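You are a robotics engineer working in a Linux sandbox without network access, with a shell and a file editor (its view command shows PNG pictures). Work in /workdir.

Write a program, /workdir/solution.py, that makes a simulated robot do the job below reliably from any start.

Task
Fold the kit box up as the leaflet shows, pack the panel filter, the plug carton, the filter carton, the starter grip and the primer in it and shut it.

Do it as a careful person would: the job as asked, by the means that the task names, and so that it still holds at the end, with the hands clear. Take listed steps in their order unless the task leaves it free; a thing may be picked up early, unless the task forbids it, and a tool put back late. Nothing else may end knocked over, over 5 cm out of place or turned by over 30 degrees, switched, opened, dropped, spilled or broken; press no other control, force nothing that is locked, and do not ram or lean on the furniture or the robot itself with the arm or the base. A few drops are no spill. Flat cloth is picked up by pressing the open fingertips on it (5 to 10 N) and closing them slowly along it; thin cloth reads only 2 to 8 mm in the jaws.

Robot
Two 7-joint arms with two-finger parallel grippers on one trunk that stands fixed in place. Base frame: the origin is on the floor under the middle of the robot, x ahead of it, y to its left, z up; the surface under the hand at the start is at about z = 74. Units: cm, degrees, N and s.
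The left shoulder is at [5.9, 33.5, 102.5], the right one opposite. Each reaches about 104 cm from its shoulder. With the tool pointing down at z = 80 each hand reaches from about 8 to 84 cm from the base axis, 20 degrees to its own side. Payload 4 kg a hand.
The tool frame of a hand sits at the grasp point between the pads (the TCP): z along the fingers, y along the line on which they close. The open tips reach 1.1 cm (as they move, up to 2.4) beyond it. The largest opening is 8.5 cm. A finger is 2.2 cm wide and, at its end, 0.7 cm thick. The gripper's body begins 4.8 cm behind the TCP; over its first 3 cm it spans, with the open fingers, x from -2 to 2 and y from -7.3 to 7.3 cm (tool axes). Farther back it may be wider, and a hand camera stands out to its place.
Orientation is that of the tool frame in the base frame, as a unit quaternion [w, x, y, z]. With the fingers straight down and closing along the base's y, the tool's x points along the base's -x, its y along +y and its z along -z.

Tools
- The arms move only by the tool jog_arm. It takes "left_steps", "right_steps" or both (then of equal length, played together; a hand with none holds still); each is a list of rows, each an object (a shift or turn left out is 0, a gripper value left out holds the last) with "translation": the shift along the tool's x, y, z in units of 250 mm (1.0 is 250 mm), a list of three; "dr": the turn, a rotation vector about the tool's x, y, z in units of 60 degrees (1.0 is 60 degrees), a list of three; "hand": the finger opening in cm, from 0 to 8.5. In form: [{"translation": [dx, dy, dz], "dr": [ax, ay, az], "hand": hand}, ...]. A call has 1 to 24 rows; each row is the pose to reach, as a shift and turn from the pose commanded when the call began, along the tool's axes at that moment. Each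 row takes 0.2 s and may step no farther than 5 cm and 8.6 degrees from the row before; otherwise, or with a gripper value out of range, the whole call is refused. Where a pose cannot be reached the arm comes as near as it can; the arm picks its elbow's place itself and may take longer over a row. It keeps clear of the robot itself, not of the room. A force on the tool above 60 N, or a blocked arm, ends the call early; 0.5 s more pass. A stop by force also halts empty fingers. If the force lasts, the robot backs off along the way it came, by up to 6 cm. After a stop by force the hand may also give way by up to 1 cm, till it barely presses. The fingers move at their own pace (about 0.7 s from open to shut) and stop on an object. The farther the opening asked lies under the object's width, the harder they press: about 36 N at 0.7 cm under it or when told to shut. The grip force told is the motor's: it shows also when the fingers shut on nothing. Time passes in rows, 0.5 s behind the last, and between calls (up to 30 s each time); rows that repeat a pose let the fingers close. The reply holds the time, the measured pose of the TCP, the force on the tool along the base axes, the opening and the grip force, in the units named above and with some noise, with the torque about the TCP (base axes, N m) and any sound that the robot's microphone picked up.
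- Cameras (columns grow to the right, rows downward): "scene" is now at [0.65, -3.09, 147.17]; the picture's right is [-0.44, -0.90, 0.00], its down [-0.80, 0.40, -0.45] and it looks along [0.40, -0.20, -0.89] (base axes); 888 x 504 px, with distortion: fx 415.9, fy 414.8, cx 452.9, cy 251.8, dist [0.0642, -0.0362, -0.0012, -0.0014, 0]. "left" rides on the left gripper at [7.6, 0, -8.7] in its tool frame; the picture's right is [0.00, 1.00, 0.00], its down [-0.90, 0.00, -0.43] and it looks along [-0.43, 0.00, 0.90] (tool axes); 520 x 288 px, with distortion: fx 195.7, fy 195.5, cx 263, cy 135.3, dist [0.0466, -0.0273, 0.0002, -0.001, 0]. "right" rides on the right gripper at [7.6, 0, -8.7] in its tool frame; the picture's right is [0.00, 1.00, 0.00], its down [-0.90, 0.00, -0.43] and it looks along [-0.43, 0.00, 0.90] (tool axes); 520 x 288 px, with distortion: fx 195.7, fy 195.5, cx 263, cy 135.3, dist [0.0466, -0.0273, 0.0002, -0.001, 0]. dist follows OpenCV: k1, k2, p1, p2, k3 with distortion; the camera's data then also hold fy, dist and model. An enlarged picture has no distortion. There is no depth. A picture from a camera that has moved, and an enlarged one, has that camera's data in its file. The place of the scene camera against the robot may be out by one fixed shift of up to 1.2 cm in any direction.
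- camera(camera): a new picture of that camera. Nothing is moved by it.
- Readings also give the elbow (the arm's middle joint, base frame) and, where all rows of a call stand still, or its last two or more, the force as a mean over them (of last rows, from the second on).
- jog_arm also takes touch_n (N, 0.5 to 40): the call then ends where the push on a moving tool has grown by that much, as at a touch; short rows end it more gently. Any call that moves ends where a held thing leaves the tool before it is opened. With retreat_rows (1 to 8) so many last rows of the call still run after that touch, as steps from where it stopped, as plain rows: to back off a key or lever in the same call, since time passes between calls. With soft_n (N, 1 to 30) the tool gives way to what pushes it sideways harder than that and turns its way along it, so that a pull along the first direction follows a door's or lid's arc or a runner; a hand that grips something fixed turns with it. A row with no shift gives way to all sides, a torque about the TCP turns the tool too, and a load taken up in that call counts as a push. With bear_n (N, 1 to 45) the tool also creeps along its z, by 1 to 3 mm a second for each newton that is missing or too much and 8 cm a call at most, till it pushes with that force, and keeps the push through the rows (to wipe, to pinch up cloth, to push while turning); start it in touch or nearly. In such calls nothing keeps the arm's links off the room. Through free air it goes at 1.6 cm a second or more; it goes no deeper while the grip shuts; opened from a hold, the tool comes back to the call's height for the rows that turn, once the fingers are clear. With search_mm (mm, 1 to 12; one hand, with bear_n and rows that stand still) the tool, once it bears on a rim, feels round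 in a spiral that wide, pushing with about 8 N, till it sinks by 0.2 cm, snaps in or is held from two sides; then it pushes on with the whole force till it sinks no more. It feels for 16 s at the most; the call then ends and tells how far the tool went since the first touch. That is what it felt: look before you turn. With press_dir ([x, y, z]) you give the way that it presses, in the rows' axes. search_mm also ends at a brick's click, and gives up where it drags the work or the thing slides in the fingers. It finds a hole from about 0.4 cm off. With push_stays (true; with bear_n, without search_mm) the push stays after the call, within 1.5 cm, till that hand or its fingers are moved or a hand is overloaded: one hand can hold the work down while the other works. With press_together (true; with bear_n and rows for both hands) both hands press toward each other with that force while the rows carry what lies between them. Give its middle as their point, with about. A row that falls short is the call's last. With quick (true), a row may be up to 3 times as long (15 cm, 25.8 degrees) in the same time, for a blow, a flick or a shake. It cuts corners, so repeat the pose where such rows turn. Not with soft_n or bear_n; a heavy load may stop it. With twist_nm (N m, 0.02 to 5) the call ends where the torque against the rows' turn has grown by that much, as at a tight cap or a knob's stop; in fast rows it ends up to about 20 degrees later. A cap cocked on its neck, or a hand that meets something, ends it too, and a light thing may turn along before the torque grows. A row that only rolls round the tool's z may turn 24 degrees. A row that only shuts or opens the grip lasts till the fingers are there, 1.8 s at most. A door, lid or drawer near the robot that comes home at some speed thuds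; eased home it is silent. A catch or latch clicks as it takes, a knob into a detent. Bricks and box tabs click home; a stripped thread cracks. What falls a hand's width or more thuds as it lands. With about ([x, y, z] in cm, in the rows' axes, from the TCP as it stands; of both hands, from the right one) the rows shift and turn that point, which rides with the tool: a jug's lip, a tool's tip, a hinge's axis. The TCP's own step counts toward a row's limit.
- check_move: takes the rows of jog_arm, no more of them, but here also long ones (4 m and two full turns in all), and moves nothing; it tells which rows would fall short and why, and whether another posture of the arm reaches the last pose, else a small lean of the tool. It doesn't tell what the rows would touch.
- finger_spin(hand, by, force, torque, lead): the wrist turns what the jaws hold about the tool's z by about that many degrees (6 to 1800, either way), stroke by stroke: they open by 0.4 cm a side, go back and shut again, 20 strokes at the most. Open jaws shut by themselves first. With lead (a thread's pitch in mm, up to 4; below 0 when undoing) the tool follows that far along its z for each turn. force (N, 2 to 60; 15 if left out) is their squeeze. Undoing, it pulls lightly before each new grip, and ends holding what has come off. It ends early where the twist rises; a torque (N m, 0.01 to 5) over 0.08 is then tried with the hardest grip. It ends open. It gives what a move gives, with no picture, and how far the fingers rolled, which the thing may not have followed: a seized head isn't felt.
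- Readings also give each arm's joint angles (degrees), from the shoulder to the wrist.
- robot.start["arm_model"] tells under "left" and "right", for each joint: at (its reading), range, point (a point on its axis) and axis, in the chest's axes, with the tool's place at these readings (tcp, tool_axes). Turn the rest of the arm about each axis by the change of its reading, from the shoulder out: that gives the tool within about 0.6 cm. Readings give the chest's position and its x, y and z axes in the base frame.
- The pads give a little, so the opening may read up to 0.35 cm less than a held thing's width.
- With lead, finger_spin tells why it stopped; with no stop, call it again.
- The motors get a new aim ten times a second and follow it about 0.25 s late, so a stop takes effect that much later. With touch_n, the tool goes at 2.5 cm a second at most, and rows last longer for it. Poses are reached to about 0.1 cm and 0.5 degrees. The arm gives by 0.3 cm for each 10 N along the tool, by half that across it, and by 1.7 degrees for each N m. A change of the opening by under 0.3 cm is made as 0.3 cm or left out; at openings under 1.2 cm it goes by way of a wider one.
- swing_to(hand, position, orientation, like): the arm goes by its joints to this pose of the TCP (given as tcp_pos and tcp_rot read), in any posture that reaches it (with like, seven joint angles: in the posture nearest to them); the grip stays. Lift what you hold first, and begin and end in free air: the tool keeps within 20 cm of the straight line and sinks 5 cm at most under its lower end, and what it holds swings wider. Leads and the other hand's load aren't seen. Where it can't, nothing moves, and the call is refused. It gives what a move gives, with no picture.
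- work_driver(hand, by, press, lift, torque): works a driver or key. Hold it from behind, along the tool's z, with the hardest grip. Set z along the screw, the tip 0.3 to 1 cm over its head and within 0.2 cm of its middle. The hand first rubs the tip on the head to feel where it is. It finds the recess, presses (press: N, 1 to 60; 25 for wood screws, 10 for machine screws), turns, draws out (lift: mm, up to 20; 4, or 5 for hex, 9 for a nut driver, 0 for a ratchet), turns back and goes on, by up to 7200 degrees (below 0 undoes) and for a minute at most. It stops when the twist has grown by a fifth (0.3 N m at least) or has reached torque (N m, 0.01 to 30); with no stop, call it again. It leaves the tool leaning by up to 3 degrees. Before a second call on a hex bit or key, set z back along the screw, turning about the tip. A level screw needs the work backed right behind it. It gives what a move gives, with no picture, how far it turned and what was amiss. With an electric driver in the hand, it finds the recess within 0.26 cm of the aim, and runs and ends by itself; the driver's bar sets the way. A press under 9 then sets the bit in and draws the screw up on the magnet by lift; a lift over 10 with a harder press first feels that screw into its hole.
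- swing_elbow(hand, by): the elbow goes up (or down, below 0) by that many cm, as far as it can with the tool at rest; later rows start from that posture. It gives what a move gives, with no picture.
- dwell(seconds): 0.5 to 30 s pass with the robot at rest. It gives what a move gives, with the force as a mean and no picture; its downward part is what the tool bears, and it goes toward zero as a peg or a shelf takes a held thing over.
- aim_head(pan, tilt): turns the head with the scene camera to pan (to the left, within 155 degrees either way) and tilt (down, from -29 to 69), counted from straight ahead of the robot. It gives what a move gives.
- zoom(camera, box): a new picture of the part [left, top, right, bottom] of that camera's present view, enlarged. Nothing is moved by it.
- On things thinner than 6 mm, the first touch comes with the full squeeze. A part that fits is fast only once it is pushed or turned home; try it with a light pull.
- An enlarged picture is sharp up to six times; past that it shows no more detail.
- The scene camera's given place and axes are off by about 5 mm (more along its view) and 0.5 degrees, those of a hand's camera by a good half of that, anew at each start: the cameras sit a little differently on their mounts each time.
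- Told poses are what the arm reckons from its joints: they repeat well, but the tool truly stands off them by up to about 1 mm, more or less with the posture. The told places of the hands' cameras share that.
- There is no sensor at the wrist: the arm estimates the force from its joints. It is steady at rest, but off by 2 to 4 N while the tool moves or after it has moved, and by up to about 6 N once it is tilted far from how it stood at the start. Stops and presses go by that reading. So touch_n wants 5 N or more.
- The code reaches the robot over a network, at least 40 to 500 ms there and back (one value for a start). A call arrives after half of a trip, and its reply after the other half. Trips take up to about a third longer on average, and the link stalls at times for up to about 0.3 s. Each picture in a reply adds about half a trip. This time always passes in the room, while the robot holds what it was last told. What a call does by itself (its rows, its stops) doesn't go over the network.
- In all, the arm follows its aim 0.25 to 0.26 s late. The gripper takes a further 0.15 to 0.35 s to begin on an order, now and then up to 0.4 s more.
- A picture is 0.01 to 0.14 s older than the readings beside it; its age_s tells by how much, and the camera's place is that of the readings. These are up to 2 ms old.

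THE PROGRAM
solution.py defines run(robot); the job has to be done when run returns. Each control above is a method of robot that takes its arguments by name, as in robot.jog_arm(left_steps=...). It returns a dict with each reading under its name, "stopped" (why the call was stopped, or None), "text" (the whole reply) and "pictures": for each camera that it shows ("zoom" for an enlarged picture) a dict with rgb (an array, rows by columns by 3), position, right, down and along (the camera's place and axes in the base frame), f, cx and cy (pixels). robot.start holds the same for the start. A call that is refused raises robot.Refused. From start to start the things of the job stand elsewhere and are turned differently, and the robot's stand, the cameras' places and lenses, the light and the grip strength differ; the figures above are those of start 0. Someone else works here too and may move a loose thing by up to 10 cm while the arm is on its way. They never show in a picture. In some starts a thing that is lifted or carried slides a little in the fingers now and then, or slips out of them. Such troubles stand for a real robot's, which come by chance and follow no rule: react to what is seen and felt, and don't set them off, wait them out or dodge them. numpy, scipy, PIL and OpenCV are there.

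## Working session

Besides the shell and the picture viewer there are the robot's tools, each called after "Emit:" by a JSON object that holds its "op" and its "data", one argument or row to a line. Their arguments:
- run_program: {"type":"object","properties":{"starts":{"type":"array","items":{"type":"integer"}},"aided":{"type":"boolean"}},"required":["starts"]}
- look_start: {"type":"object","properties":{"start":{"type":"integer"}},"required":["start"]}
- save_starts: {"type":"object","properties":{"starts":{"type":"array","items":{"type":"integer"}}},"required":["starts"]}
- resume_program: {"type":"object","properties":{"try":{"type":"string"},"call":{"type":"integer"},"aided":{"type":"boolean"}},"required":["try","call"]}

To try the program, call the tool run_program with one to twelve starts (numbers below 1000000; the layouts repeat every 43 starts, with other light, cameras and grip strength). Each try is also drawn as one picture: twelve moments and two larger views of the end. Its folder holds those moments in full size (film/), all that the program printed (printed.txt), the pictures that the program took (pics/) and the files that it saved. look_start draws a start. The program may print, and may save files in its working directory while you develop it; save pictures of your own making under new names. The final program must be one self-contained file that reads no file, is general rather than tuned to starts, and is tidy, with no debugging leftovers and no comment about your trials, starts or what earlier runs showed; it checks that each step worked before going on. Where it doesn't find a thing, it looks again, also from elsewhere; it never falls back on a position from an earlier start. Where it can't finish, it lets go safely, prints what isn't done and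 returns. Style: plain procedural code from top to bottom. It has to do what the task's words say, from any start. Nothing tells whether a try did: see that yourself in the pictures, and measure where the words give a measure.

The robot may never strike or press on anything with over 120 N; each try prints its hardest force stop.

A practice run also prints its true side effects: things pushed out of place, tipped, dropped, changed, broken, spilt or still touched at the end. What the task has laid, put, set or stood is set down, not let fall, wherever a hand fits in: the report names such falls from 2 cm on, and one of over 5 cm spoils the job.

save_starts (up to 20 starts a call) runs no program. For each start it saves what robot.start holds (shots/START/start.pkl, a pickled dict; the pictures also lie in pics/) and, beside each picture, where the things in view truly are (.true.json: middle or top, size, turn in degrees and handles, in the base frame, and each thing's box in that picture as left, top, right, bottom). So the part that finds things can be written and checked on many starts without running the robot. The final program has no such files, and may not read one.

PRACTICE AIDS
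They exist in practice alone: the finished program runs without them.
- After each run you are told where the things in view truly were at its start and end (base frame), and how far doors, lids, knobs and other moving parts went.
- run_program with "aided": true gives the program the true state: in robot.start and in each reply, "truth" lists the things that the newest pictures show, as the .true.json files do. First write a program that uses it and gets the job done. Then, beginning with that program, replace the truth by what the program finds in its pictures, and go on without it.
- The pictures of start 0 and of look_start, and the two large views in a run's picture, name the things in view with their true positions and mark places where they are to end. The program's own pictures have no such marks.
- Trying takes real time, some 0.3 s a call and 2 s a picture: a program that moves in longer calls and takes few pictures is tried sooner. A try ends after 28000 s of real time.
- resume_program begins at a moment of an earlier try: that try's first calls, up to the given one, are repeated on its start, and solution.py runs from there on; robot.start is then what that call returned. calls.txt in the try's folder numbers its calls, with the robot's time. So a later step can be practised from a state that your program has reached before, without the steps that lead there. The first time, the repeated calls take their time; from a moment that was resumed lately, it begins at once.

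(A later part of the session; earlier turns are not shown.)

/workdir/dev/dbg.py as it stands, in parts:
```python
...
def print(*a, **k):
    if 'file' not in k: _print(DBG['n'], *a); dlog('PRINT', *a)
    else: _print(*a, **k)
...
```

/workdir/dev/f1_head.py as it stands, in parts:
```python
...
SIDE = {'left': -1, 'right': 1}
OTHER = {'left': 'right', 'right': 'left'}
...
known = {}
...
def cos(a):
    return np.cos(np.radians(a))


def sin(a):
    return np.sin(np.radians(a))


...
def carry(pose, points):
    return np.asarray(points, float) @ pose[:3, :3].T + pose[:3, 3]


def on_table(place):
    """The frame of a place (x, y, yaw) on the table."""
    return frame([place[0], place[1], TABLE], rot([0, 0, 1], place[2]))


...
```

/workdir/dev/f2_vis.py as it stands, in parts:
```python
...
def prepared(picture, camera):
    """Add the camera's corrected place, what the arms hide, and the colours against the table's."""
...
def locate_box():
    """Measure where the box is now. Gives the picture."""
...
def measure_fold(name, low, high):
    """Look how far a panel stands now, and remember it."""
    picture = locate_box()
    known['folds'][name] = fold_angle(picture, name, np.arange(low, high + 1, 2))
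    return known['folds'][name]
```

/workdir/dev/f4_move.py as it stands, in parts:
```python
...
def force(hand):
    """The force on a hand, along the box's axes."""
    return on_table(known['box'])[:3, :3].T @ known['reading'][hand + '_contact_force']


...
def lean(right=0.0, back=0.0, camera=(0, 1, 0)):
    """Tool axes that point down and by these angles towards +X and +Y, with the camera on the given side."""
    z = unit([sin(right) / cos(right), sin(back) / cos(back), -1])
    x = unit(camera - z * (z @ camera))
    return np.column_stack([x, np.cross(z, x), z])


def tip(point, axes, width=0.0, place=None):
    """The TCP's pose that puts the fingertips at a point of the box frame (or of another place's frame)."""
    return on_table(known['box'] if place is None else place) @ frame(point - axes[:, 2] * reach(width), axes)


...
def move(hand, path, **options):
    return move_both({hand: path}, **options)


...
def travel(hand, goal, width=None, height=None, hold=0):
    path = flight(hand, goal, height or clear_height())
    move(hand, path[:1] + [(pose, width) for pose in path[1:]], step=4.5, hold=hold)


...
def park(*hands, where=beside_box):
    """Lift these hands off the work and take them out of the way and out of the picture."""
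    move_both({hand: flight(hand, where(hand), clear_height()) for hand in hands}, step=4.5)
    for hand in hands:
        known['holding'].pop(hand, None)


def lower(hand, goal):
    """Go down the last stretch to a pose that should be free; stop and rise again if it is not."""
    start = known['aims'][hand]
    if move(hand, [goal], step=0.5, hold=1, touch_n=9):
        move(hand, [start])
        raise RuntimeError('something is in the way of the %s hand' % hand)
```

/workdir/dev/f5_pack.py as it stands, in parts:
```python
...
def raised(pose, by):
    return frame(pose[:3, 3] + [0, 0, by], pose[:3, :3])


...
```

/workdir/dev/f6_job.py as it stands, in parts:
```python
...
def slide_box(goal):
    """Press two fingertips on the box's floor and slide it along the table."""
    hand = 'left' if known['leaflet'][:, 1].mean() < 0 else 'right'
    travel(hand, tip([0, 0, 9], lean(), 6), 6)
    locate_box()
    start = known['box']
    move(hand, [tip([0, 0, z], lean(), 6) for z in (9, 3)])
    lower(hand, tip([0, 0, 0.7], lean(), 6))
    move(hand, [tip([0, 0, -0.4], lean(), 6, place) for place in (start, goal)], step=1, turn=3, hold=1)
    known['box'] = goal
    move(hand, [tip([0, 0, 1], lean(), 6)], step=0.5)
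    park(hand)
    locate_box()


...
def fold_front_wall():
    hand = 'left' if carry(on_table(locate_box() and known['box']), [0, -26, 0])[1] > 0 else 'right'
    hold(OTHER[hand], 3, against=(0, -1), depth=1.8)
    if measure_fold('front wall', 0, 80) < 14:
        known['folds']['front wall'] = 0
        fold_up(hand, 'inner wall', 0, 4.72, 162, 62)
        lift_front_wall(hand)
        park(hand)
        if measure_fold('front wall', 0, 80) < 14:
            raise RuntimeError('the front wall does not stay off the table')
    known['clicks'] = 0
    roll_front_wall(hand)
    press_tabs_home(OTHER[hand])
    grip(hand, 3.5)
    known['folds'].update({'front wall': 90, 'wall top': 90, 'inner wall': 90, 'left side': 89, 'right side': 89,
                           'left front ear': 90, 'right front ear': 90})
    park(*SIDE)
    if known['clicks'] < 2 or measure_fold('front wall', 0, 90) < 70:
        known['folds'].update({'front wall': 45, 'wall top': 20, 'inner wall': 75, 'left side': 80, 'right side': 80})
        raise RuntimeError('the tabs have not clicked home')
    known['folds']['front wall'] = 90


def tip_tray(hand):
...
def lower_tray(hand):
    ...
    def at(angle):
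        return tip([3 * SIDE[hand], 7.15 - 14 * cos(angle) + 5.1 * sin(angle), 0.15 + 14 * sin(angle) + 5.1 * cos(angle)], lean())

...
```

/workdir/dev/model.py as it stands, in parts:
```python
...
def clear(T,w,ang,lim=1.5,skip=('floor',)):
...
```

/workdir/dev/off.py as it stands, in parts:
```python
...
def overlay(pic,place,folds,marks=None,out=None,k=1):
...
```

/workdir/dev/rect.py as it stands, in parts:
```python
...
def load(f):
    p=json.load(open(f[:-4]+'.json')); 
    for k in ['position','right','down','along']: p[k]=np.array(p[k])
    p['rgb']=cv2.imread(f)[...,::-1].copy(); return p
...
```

```bash
cd /workdir; cat dev/off.py; ls runs/038_start6/ | head -80; ls runs/038_start6/pics | tail -8
```

```text
# offline helpers: load saved pictures as the program would see them
import json,glob,pickle,sys,time
for _f in sorted(glob.glob('/workdir/dev/f[0-9]_*.py')): exec(open(_f).read())
def loadpic(f):
    p=json.load(open(f[:-4]+'.json')); p['rgb']=cv2.imread(f)[...,::-1].copy(); return p
def overlay(pic,place,folds,marks=None,out=None,k=1):
    im=pic['rgb'][...,::-1].copy(); im[pic['hidden']]=im[pic['hidden']]//2+np.array([60,0,0],np.uint8)
    im=cv2.resize(im,None,fx=k,fy=k,interpolation=cv2.INTER_CUBIC)
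    fr=panel_frames(place,folds)
    for n,p in PANELS.items():
        P=at_height(np.array(p[3]),CARD); P=np.vstack([np.linspace(a,b,8) for a,b in zip(P,np.roll(P,-1,0))])
        cv2.polylines(im,[np.round(((project(pic,carry(fr[n],P))+.5)*k-.5)*8).astype(np.int32)],True,(0,0,255),1,cv2.LINE_AA,3)
    if marks is not None:
        for q in marks[2]: cv2.circle(im,tuple(int(v) for v in (q+.5)*k),1,(0,255,0),-1)
    if out: cv2.imwrite(out,im)
    return im
def reach(w): return 2.4-5.715*(1-np.sqrt(1-((w/2-0.5)/5.715)**2))
def fresh(): known.clear(); known.update(mounts={c:np.zeros(6) for c in ('scene','left','right')},greys={})
def measured(h):
    q=known['reading'][h+'_tcp_rot']; return frame(known['reading'][h+'_tcp_pos'],Rotation.from_quat([*q[1:],q[0]]).as_matrix())
def fake(p,cam):
    known['reading']=r={h+k:v for h,s in SIDE.items() for k,v in (('_elbow',[10,-60*s,130]),('_grip_width',8.5),('_tcp_pos',[35,-53*s,100]),('_tcp_rot',[0,0,1,0]))}
    if cam!='scene':
        A=np.array([p['right'],p['down'],p['along']]).T; C=np.array([[0,1,0],[-.903,0,-.43],[-.43,0,.903]]).T; R=A@C.T
        q=Rotation.from_matrix(R).as_quat(); r[cam+'_tcp_pos']=np.array(p['position'])-R@[7.6,0,-8.7]; r[cam+'_tcp_rot']=[q[3],*q[:3]]
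    return prepared(p,cam)
calls.txt
film
film.png
log.txt
pics
printed.txt
solution.py
states.pkl
v013_1_part.pkl
v015_2_part.pkl
v016_3_fit.pkl
v018_4_fit.pkl
v023_5_fit.pkl
v023_6_ang.pkl
v033_7_fit.pkl
v033_8_ang.pkl
v036_9_fit.pkl
v041_10_fit.pkl
v041_11_ang.pkl
v051_12_fit.pkl
v051_13_ang.pkl
v054_14_fit.pkl
v059_15_fit.pkl
v059_16_ang.pkl
v059_17_ang.pkl
v073_18_fit.pkl
v073_19_ang.pkl
v073_20_ang.pkl
v076_21_fit.pkl
v081_22_fit.pkl
v081_23_ang.pkl
v081_24_ang.pkl
v095_25_fit.pkl
v095_26_ang.pkl
v095_27_ang.pkl
v097_28_fit.pkl
v099_29_fit.pkl
v104_30_fit.pkl
v104_31_ang.pkl
v105_32_fit.pkl
v105_33_ang.pkl
v115_34_fit.pkl
v115_35_ang.pkl
v124_36_fit.pkl
v124_37_ang.pkl
v141_38_fit.pkl
v141_39_ang.pkl
130_zoom.json
130_zoom.png
142_zoom.json
142_zoom.png
152_zoom.json
152_zoom.png
172_zoom.json
172_zoom.png
```

```bash
cd /workdir; cat >> dev/off.py <<'E'
def loadv(f):
    v=pickle.load(open(f,'rb')); known.clear(); known.update(v['known']); known['reading']=v['reading']
    p=dict(v['picture']); p['rgb']=cv2.imdecode(v['png'],1); cam=p['camera']
    if cam=='zoom': cam='scene'
    v['pic']=prepared(p,cam); v['tf']={n[8:].replace('lid wing','wing').replace('lid flap','flap'):t['now'] for n,t in v['truth'].items() if 'now' in t}
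    return v
E
cat > tmp/t3.py <<'E'
exec(open('/workdir/dev/off.py').read())
v=loadv(sys.argv[1]); print(known['folds'], v['tf'])
f=dict(known['folds'])
if len(sys.argv)>2 and sys.argv[2]=='t': f.update(v['tf'])
a=v['pic']['rgb'][...,::-1]; b=overlay(v['pic'],known['box'],f)
cv2.imwrite('/workdir/tmp/o.png',np.hstack([a,b]))
E
python3 tmp/t3.py runs/038_start6/v141_39_ang.pkl
```

```text
{'right side': 89, 'right front ear': 90, 'right back ear': 79.0, 'left side': 89, 'left front ear': 90, 'left back ear': 79.0, 'front wall': 90, 'inner wall': 90, 'wall top': 90} {'left side': 88.9, 'right side': 88.9, 'left front ear': 89.6, 'right front ear': 89.6, 'left back ear': 81.5, 'right back ear': 81.4, 'wall top': 79.4, 'inner wall': 99.7, 'front wall': 89.5}
```

View /workdir/tmp/o.png

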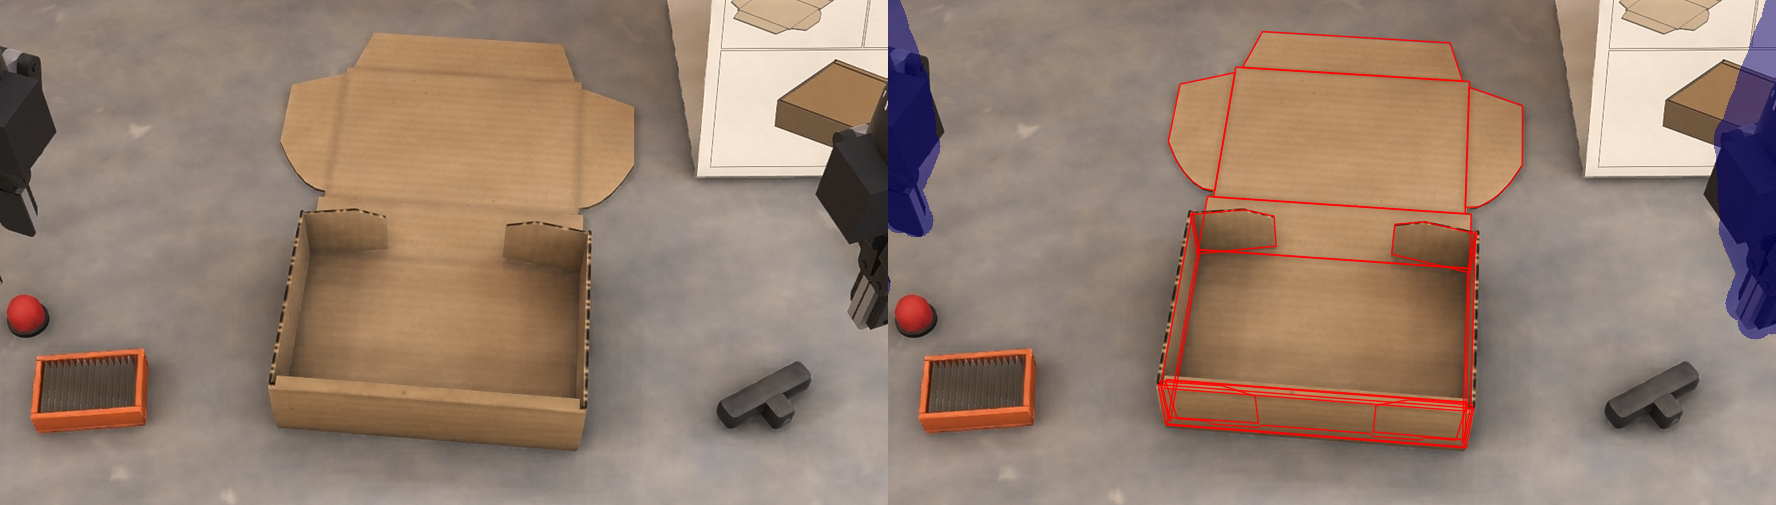

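```bash
cd /workdir; tail -8 runs/038_start6/calls.txt | cut -c1-160; python3 - <<'E'
import re
f='/workdir/dev/f6_job.py'; s=open(f).read()
s=s.replace("""    hand = 'left' if carry(on_table(locate_box() and known['box']), [0, -26, 0])[1] > 0 else 'right'
""","""    locate_box()
    hand = 'left' if carry(on_table(known['box']), [0, -26, 0])[1] > 0 else 'right'
""")
s=s.replace("""    known['folds'].update({'front wall': 90, 'wall top': 90, 'inner wall': 90, 'left side': 89, 'right side': 89,
                           'left front ear': 90, 'right front ear': 90})
    park(*SIDE)
    if known['clicks'] < 2 or measure_fold('front wall', 0, 90) < 70:
        known['folds'].update({'front wall': 45, 'wall top': 20, 'inner wall': 75, 'left side': 80, 'right side': 80})
        raise RuntimeError('the tabs have not clicked home')
    known['folds']['front wall'] = 90
""","""    park(*SIDE)
    if known['clicks'] < 2:
        known['folds'].update({'front wall': 45, 'wall top': 20, 'inner wall': 75})
        raise RuntimeError('the tabs have not clicked home')
    known['folds'].update({'front wall': 90, 'wall top': 80, 'inner wall': 100, 'left side': 89, 'right side': 89,
                           'left front ear': 90, 'right front ear': 90})
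""")
open(f,'w').write(s)
E
./mk from=038_start6:140:4 tries=1
```

```text
136 279.6 s jog_arm
137 282.4 s jog_arm
138 284.1 s jog_arm
139 286.6 s jog_arm
140 290.0 s jog_arm
141 290.2 s zoom
142 293.7 s jog_arm
143 296.9 s jog_arm
```

Emit:
{"op": "resume_program", "data": {
  "try": "038_start6",
  "call": 140,
  "aided": true
}}

```text
start 6: the program ran to its end; ended at 354 s after 34 calls; force stops 0; side effects: none; picture: runs/039_start6/film.png
truly, at the start (base frame, cm): kit box middle [52.3, 0.2, 74.1], turned -94.0 degrees; panel filter middle [47.8, 22.6, 75.0], turned 95.0 degrees; kit box inside top [52.5, 0.2, 74.3], turned -94.0 degrees; plug carton middle [40.5, 37.8, 75.1], turned 4.0 degrees; filter carton middle [60.1, -32.9, 75.1], turned 4.0 degrees; starter grip middle [47.1, -21.7, 74.9], turned -60.0 degrees; primer middle [54.0, 28.0, 75.1], turned 152.0 degrees; kit box right side middle [51.4, -11.9, 74.1], turned to 0.0 degrees (shut 90.0, open 0.0); kit box right front ear middle [41.7, -11.1, 74.1], turned to -0.0 degrees (shut 90.0, open 0.0); kit box left front ear middle [43.5, 13.0, 74.1], turned to -0.0 degrees (shut 90.0, open 0.0); kit box right back ear middle [61.0, -12.6, 74.1], turned to 0.0 degrees (shut 90.0, open 0.0); kit box left side middle [53.2, 12.3, 74.1], turned to 0.0 degrees (shut 90.0, open 0.0); kit box left back ear middle [62.7, 11.6, 74.1], turned to 0.0 degrees (shut 90.0, open 0.0); kit box right lid wing middle [70.5, -12.2, 74.1], turned to 0.0 degrees (shut 90.0, open 0.0); kit box front wall middle [42.7, 0.9, 74.1], turned to -0.0 degrees (shut 90.0, open 0.0); kit box back wall middle [61.9, -0.5, 74.1], turned to -0.0 degrees (shut 90.0, open 0.0)
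truly, at the end (base frame, cm): kit box middle [44.3, 0.0, 74.2], turned -98.0 degrees; panel filter middle [47.8, 22.6, 75.0], turned 95.0 degrees; kit box inside top [44.5, 0.0, 74.3], turned -98.0 degrees; plug carton middle [40.5, 37.8, 75.1], turned 4.0 degrees; filter carton middle [60.1, -32.9, 75.1], turned 4.0 degrees; starter grip middle [47.1, -21.7, 74.9], turned -60.0 degrees; primer middle [54.0, 28.0, 75.1], turned 152.0 degrees
truly, parts that move: kit box right side turns from 90 (shut) to 0 (open) degrees: 0 at the start, 0 to 150.3 on the way, 88.9 at the end; kit box right front ear turns from 90 (shut) to 0 (open) degrees: -0 at the start, -38.7 to 157.5 on the way, 89.6 at the end; kit box left front ear turns from 90 (shut) to 0 (open) degrees: -0 at the start, -38.3 to 156.2 on the way, 89.6 at the end; kit box right back ear turns from 90 (shut) to 0 (open) degrees: 0 at the start, -38.7 to 157.9 on the way, 81.4 at the end; kit box left side turns from 90 (shut) to 0 (open) degrees: 0 at the start, 0 to 150.2 on the way, 88.9 at the end; kit box left back ear turns from 90 (shut) to 0 (open) degrees: 0 at the start, -38.2 to 156.2 on the way, 81.4 at the end; kit box right lid wing turns from 90 (shut) to 0 (open) degrees: 0 at the start, 0 to 0 on the way, 0 at the end; kit box front wall turns from 90 (shut) to 0 (open) degrees: -0 at the start, -0 to 91.3 on the way, 89.5 at the end
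172 Trouble on the way to fold the back wall: something is in the way of the left hand.
174 stopped by harness
174 end t=354
```

```bash
cd /workdir; cat > lg <<'E'
#!/bin/bash
# ./lg RUN [all]: show a run's log
f=$(ls -d /workdir/runs/$1*|head -1)/log.txt
if [ "$2" = all ]; then cut -c1-230 $f | sed 's/\.0\b//g'; elif [ -n "$2" ]; then awk -v a=$2 -v b=${3:-9999} '$1>=a && $1<=b' $f | cut -c1-230 | sed 's/\.0\b//g'; else grep -v '   \. ' $f | cut -c1-230| sed 's/\.0\b//g'; fi
E
chmod +x lg; ./lg 039 all; head -3 runs/039_start6/calls.txt; tail -3 runs/039_start6/calls.txt
```

```text
140 === STEP 4 fold the back wall t=290
141    . look_for_parts/park l[-46.3, -22.8, 23.7] F[-0, 0, 0] w3.5/0 r[49.5, -14.7, 23.5] F[-2, 0, -2] w0/34
142 PART plug carton scene z0 err 0.31 -0.4 tilt 0
142 PART starter grip scene z0 err 0.23 -2.6 tilt 0
143 LOC [52, -0, -95] err[-0, -0, -0] yaw0 | 
143 PLACE [52, -0, -95] -> [44, 0, -100] [] edge 33.25
144    . slide_box/travel l[0, -0, 9] F[-1, 1, 0] w5.97/0
145 LOC [52, -0, -95] err[-0, -0, -0] yaw0 | wt=79 iw=100 fw=90 rfe=90 lfe=90 rs=89 ls=89 rbe=81 lbe=82
146    . make_room/slide_box l[-0.1, -0, 3] F[-1, 1, 1] w6/0
147    . slide_box/lower l[0, -0.1, 0.6] F[-1, 0, 0] w5.97/0
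148    . make_room/slide_box l[0.7, -7.4, 0.3] F[-2, 6, 10] w6.12/3
149    . make_room/slide_box l[-0, -0, 1] F[-0, 0, -0] w5.97/0
150    . slide_box/park l[-24.1, -6.1, 16] F[-1, 0, -1] w5.97/0
151 LOC [45.1, -0, -97.9] err[-0, -0, -0] yaw0.1 | ls=89 lfe=90 lbe=82 wt=79 iw=100 fw=90 rfe=90
152    . look_for_parts/park l[-46, -18.6, 24.1] F[-1, 0, -1] w5.97/0 r[49.2, -5.4, 23.5] F[-1, -0, -2] w0/34
153 PART plug carton scene z0 err 0.26 -0.3 tilt 0
154 LOC [45.1, -0, -97.9] err[-0, -0, -0] yaw0.1 | 
154 PLACE [45.1, -0, -97.9] -> [44, 0, -100] [] edge 33.25
155    . slide_box/travel l[-0, -0.1, 9] F[-2, 0, -0] w5.97/0
156 LOC [45.1, -0, -97.9] err[-0, -0, -0] yaw0.1 | wt=79 iw=100 fw=90 rfe=90 lfe=90 rs=89 ls=89 rbe=81 lbe=82
157    . make_room/slide_box l[-0, -0.1, 2.9] F[-2, 1, -0] w5.97/0
158    . slide_box/lower l[-0.1, -0.1, 0.6] F[-1, 0, 0] w5.97/0
159    . make_room/slide_box l[0.1, -0.5, 0.4] F[-2, 5, 12] w6.08/3
160    . make_room/slide_box l[-0.1, -0.1, 1] F[-1, 1, -1] w5.97/0
161    . slide_box/park l[-24, -6.1, 16.1] F[-1, -1, 0] w5.97/0
162 LOC [44.3, -0, -98.2] err[0, -0, 0.1] yaw-0.2 | ls=89 lfe=90 lbe=81 wt=79 iw=100 fw=90 rfe=90
163    . hold/travel r[2.4, 20, 9.8] F[-1, 1, -2] w0/34
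164 LOC [44.3, -0, -98.2] err[0, -0, 0.1] yaw-0.2 | rbe=81 lbe=81 ls=89 rs=89
165    . fold_back_wall/hold r[2.5, 20.1, 1.4] F[-1, 2, -3] w0/34
166    . fold_back_wall/hold r[2.5, 20.1, 0.8] F[1, -2, 8] w0/32
167    . fold_back_wall/hold r[2.5, 20.1, 0.8] F[2, -2, 18] w0/32
168    . fold_back_wall/hold r[2.5, 20.1, 0.8] F[-2, 8, 14] w0/32
169    . tip_tray/travel l[-2, -9.1, 7] F[-2, 0, 1] w0/34 r[2.5, 20.1, 0.8] F[-2, 8, 14] w0/32
170    . fold_back_wall/tip_tray l[-2.1, -9.1, 3.3] F[-0, 0, 1] w0/34 r[2.5, 20, 0.8] F[-2, 8, 14] w0/32
171   TXT stopped in row 7 (left hand): the force on the tool changed by as much as was asked; the commanded pose now lies on the row's line, as far along as the tool got
171    . tip_tray/lower l[-2, -9, 1.1] F[-0, -1, 2] w0/33 r[2.5, 20, 0.9] F[-0, -0, -2] w0/32
172    . tip_tray/lower l[-2, -9, 3.3] F[-1, 0, -0] w0/34 r[2.5, 20, 0.9] F[-0, -0, -2] w0/31
172 PRINT Trouble on the way to fold the back wall: something is in the way of the left hand.
173    . let_go/park l[-45.9, -18.2, 23.6] F[-0, -0, 0] w0/34 r[2.5, 20, 0.9] F[-0, 0, -2] w0/32
174    . let_go/park r[49.1, -4.4, 23.5] F[-2, 1, -1] w0/34
174 PRINT stopped by harness
174 PRINT end t=354
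1 2.8 s jog_arm
2 4.0 s aim_head
3 4.3 s camera
172 345.6 s jog_arm
173 349.6 s jog_arm
174 354.1 s jog_arm
```

```bash
cd /workdir; grep -n -A32 'def tip_tray' runs/027_start6/solution.py; grep -n -i 'tip_tray\|tray' runs/027_start6/printed.txt | head; sed -n '/def tip_tray/,$p' runs/027_start6/solution.py | tail -30
```

```text
270:def tip_tray(h,x=0,top=92):
271-    R=lean(0,0,[SIDE[h],0,0]); W=14.47
272-    f=lambda d,z: tip([x,7.15-d-0.65,z],R)
273-    move(**{h:[(f(W+1,9),0),f(W+1,0.3)]},hold=2)
274-    move(**{h:[f(W-0.6,0.1)]+[f(W*cs(a)[0]-0.6,W*cs(a)[1]-0.5) for a in range(5,46,5)]},step=0.8,hold=1); st('45',h,(0,5,5),70)
275-    path=[f(W*cs(a)[0]-0.4,W*cs(a)[1]-0.5-(a-45)/30) for a in range(50,86,5)]+[f(13*cs(top)[0]+0.15,12.5)]
276-    move(**{h:path},step=1.2,hold=1); st('90',h,(0,5,5),70)
277-    move(**{h:path[::-1]+[f(13,9.5),f(13,18)]},step=1.5); st('free',h,(0,5,5),70)
278-def main(robot):
279-    move(right=[tip([10,18,12],lean(0,0))]); move(right=[tip([1,26,12],lean(0,0,[1,0,0]))])
280-    fold_flat('right',(1,25.31),(0,1),4.14,lean(0,0,[1,0,0]),178,push=1.3,wait=20)
281-    move(right=[rise('right',14),tip([8,10,14],lean(0,0,[1,0,0])),tip([2,-9,14],lean(0,0,[1,0,0]))]); locate()
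282-    tip_tray('right',2)
283-    move(right=[tip([15,-8,18],lean(0,0,[1,0,0]))])
284-    p=inbox('left'); R=lean(32,0,[-1,0,0]); r=p[1]-7.15
285-    move(left=[tip([p[0],7.15+r*cs(a)[0]-1.3*cs(a)[1],0.9+r*cs(a)[1]+1.3*cs(a)[1]],R) for a in range(0,61,10)],step=1,hold=2); st('let up','left',(0,5,5),70)
286-    move(left=[rise('left',24),park('left')]); st('end',None,(0,5,5),70)
def tip_tray(h,x=0,top=92):
    R=lean(0,0,[SIDE[h],0,0]); W=14.47
    f=lambda d,z: tip([x,7.15-d-0.65,z],R)
    move(**{h:[(f(W+1,9),0),f(W+1,0.3)]},hold=2)
    move(**{h:[f(W-0.6,0.1)]+[f(W*cs(a)[0]-0.6,W*cs(a)[1]-0.5) for a in range(5,46,5)]},step=0.8,hold=1); st('45',h,(0,5,5),70)
    path=[f(W*cs(a)[0]-0.4,W*cs(a)[1]-0.5-(a-45)/30) for a in range(50,86,5)]+[f(13*cs(top)[0]+0.15,12.5)]
    move(**{h:path},step=1.2,hold=1); st('90',h,(0,5,5),70)
    move(**{h:path[::-1]+[f(13,9.5),f(13,18)]},step=1.5); st('free',h,(0,5,5),70)
def main(robot):
    move(right=[tip([10,18,12],lean(0,0))]); move(right=[tip([1,26,12],lean(0,0,[1,0,0]))])
    fold_flat('right',(1,25.31),(0,1),4.14,lean(0,0,[1,0,0]),178,push=1.3,wait=20)
    move(right=[rise('right',14),tip([8,10,14],lean(0,0,[1,0,0])),tip([2,-9,14],lean(0,0,[1,0,0]))]); locate()
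    tip_tray('right',2)
    move(right=[tip([15,-8,18],lean(0,0,[1,0,0]))])
    p=inbox('left'); R=lean(32,0,[-1,0,0]); r=p[1]-7.15
    move(left=[tip([p[0],7.15+r*cs(a)[0]-1.3*cs(a)[1],0.9+r*cs(a)[1]+1.3*cs(a)[1]],R) for a in range(0,61,10)],step=1,hold=2); st('let up','left',(0,5,5),70)
    move(left=[rise('left',24),park('left')]); st('end',None,(0,5,5),70)
```

```bash
cd /workdir; cut -c1-220 runs/027_start6/printed.txt | tail -32
```

```text
   TXT 4.20 times; it has an f, cx and cy of its own
err [0.04 0.11 0.18]
182 lift lf=44 llw=88 rlw=93 lbe=82 rbe=82 ls=89 rs=89 box[-0.6, -0.5, 0.2]-97/0 [1.3, 28.3, 2.8] F[0.3, 9.4, 2.2] w0.0
184 up lf=68 llw=88 rlw=93 lbe=82 rbe=82 ls=89 rs=89 box[-0.6, -0.5, 0.2]-97/0 [1.2, 26.8, 3.9] F[-0.1, 6.5, 2.9] w0.0
186 over lf=169 llw=88 rlw=93 lbe=82 rbe=82 ls=89 rs=89 box[-0.6, -0.5, 0.2]-97/0 [0.9, 22.8, 0.8] F[-1.0, 0.1, 3.3] w0.0
189 rest llw=88 lf=102 rlw=93 lbe=82 rbe=82 ls=89 rs=89 box[-0.6, -0.5, 0.2]-97/0
194 45 fw=90 iw=93 wt=86 llw=88 lf=102 bw=38 lbe=85 rs=89 box[-0.2, 2.3, 4.6]-96/38 [2.0, -3.5, 9.8] F[-0.3, -8.3, 2.7] w0.0
196 90 fw=90 iw=93 wt=86 llw=88 lf=102 lbe=89 bw=86 rs=89 box[-0.2, 7.4, 7.3]-96/86 [1.9, 7.4, 14.5] F[3.3, -1.6, 33.2] w0.0
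198 free llw=88 lf=102 wt=86 fw=89 bw=34 iw=93 lbe=84 rlw=93 box[-0.1, 2.0, 4.2]-96/34 [2.1, -6.4, 18.0] F[-1.1, -1.1, -2.2] w0.0
201 let up lbe=84 ls=89 wt=86 bw=34 llw=88 iw=93 fw=89 rbe=84 box[-0.1, 2.0, 4.2]-96/34 [-2.8, 12.9, 13.7] F[-1.5, -0.3, 0.5] w0.0
203 end wt=86 ls=89 rs=89 fw=89 iw=93 lbe=84 rbe=84 bw=34 llw=88 box[-0.1, 2.0, 4.2]-96/34
```

```bash
cd /workdir; cat > ed.py <<'E'
import glob,re,sys
def rep(a,b,n=1):
    hits=[f for f in sorted(glob.glob('/workdir/dev/f[0-9]_*.py'))+['/workdir/dev/dbg.py'] if a in open(f).read()]
    assert len(hits)==1 and (open(hits[0]).read().count(a)==1 or n==0),(hits,a[:80])
    s=open(hits[0]).read(); open(hits[0],'w').write(s.replace(a,b))
def fn(name,new):
    "replace a whole top-level function (new may hold several, or be empty)"
    for f in sorted(glob.glob('/workdir/dev/f[0-9]_*.py')):
        s=open(f).read(); m=re.search(r'^def %s\(.*?(?=\n\n\n|\n*\Z)'%name,s,re.S|re.M)
        if m:
            open(f,'w').write(s[:m.start()]+new.strip('\n')+s[m.end():] if new else s[:m.start()]+s[m.end()+3:]); return
    raise SystemExit('no '+name)
E
python3 - <<'E'
from ed import *
fn('hold','''
def hold(hand, y, against=(0, 0)):
    """Pin the card to the table with closed fingers, leaning aside and braced against a push from one side."""
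    s = SIDE[hand]
    axes = lean(-32 * s, 0, (s, 0, 0))
    point = np.array([2.5 * s, y, 0.88])
    travel(hand, tip(point + [0, 0, 9], axes), 0)
    locate_box()
    move(hand, [tip(point + [0, 0, z], axes) for z in (9, 0.6)], hold=2)
    idle, push = force(hand), np.zeros(3)
    for share in (0.5, 1, 1):
        point += (push - share * np.array([-4 * against[0], -4 * against[1], 24])) / 14
        move(hand, [tip(point, axes)], step=0.6, hold=2)
        push = force(hand) - idle
    known['holding'][hand] = y
    if push[2] < 15:
        raise RuntimeError('the %s hand does not bear on the card' % hand)
''')
rep("hold(OTHER[hand], 3, against=(0, -1), depth=1.8)","hold(OTHER[hand], 3, against=(0, -1))")
fn('tip_tray','''
def on_tray(x, angle, out, up):
    """A point that lies out from the back wall's crease and up from the floor of the tray tipped by this angle."""
    return np.array([x, 7.15 - out * cos(angle) + up * sin(angle), 0.15 + out * sin(angle) + up * cos(angle)])


def tip_tray(hand):
    """Fold the back wall: with the lid pinned down, crank the tray up over that crease and let it spring back."""
    def at(angle, out):
        return tip(on_tray(2 * SIDE[hand], angle, out, 1.6) - [0, 0.65, 0], lean(camera=(SIDE[hand], 0, 0)))

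    now = known['folds'].get('back wall', 0)
    travel(hand, raised(at(now, 16.5), 6), 0)
    move(hand, [raised(at(now, 16.5), 2)])
    lower(hand, at(now, 16.5))
    move(hand, [at(angle, 13.85) for angle in np.linspace(now, 91, 16)], step=0.8, hold=2)
    move(hand, [at(angle, 14) for angle in range(85, 39, -9)] + [at(38, 17)], step=1.2)
    known['folds'].update({'back wall': 36, 'tipped': True})
''')
rep("return tip([3 * SIDE[hand], 7.15 - 14 * cos(angle) + 5.1 * sin(angle), 0.15 + 14 * sin(angle) + 5.1 * cos(angle)], lean())","return tip(on_tray(3 * SIDE[hand], angle, 14, 5.1), lean())")
rep("""    move(hand, [tip([0, 0, -0.4], lean(), 6, place) for place in (start, goal)], step=1, turn=3, hold=1)
    known['box'] = goal
""","""    beyond = goal + (goal - start) * 0.7 / np.linalg.norm((goal - start) * [1, 1, 0.2])
    move(hand, [tip([0, 0, -0.5], lean(), 6, place) for place in (start, beyond)], step=1, turn=3, hold=1)
    known['box'] = goal
""")
E
./mk from=038_start6:140:4 tries=1
```

```text
(no output)
```

Emit:
{"op": "resume_program", "data": {
  "try": "038_start6",
  "call": 140,
  "aided": true
}}

```text
start 6: the program ran to its end; ended at 664 s after 195 calls; force stops 0; side effects: none; picture: runs/040_start6/film.png
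truly, at the start (base frame, cm): kit box middle [52.3, 0.2, 74.1], turned -94.0 degrees; panel filter middle [47.8, 22.6, 75.0], turned 95.0 degrees; kit box inside top [52.5, 0.2, 74.3], turned -94.0 degrees; plug carton middle [40.5, 37.8, 75.1], turned 4.0 degrees; filter carton middle [60.1, -32.9, 75.1], turned 4.0 degrees; starter grip middle [47.1, -21.7, 74.9], turned -60.0 degrees; primer middle [54.0, 28.0, 75.1], turned 152.0 degrees; kit box right side middle [51.4, -11.9, 74.1], turned to 0.0 degrees (shut 90.0, open 0.0); kit box right front ear middle [41.7, -11.1, 74.1], turned to -0.0 degrees (shut 90.0, open 0.0); kit box left front ear middle [43.5, 13.0, 74.1], turned to -0.0 degrees (shut 90.0, open 0.0); kit box right back ear middle [61.0, -12.6, 74.1], turned to 0.0 degrees (shut 90.0, open 0.0); kit box left side middle [53.2, 12.3, 74.1], turned to 0.0 degrees (shut 90.0, open 0.0); kit box left back ear middle [62.7, 11.6, 74.1], turned to 0.0 degrees (shut 90.0, open 0.0); kit box right lid wing middle [70.5, -12.2, 74.1], turned to 0.0 degrees (shut 90.0, open 0.0); kit box front wall middle [42.7, 0.9, 74.1], turned to -0.0 degrees (shut 90.0, open 0.0); kit box back wall middle [61.9, -0.5, 74.1], turned to -0.0 degrees (shut 90.0, open 0.0)
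truly, at the end (base frame, cm): kit box middle [46.3, -0.2, 74.1], turned -95.0 degrees; panel filter middle [45.1, 4.5, 75.3], turned 175.0 degrees; kit box inside top [46.5, -0.2, 74.3], turned -95.0 degrees; plug carton middle [50.2, 3.1, 75.4], turned -95.0 degrees; filter carton middle [44.1, -5.4, 75.4], turned -5.0 degrees; starter grip middle [49.0, -5.1, 75.2], turned -95.0 degrees; primer middle [44.5, -1.2, 75.4], turned 58.0 degrees
truly, parts that move: kit box right side turns from 90 (shut) to 0 (open) degrees: 0 at the start, 0 to 88.9 on the way, 88.7 at the end; kit box right front ear turns from 90 (shut) to 0 (open) degrees: -0 at the start, -0 to 90.8 on the way, 89.6 at the end; kit box left front ear turns from 90 (shut) to 0 (open) degrees: -0 at the start, -0 to 90.8 on the way, 89.6 at the end; kit box right back ear turns from 90 (shut) to 0 (open) degrees: 0 at the start, 0 to 90.1 on the way, 82 at the end; kit box left side turns from 90 (shut) to 0 (open) degrees: 0 at the start, 0 to 88.9 on the way, 88.7 at the end; kit box left back ear turns from 90 (shut) to 0 (open) degrees: 0 at the start, 0 to 83.9 on the way, 81.5 at the end; kit box right lid wing turns from 90 (shut) to 0 (open) degrees: 0 at the start, 0 to 169.7 on the way, 89.7 at the end; kit box front wall turns from 90 (shut) to 0 (open) degrees: -0 at the start, -0 to 90.5 on the way, 89.5 at the end
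333 Trouble on the way to shut the lid: the lid does not stay shut.
335 stopped by harness
335 end t=664
```

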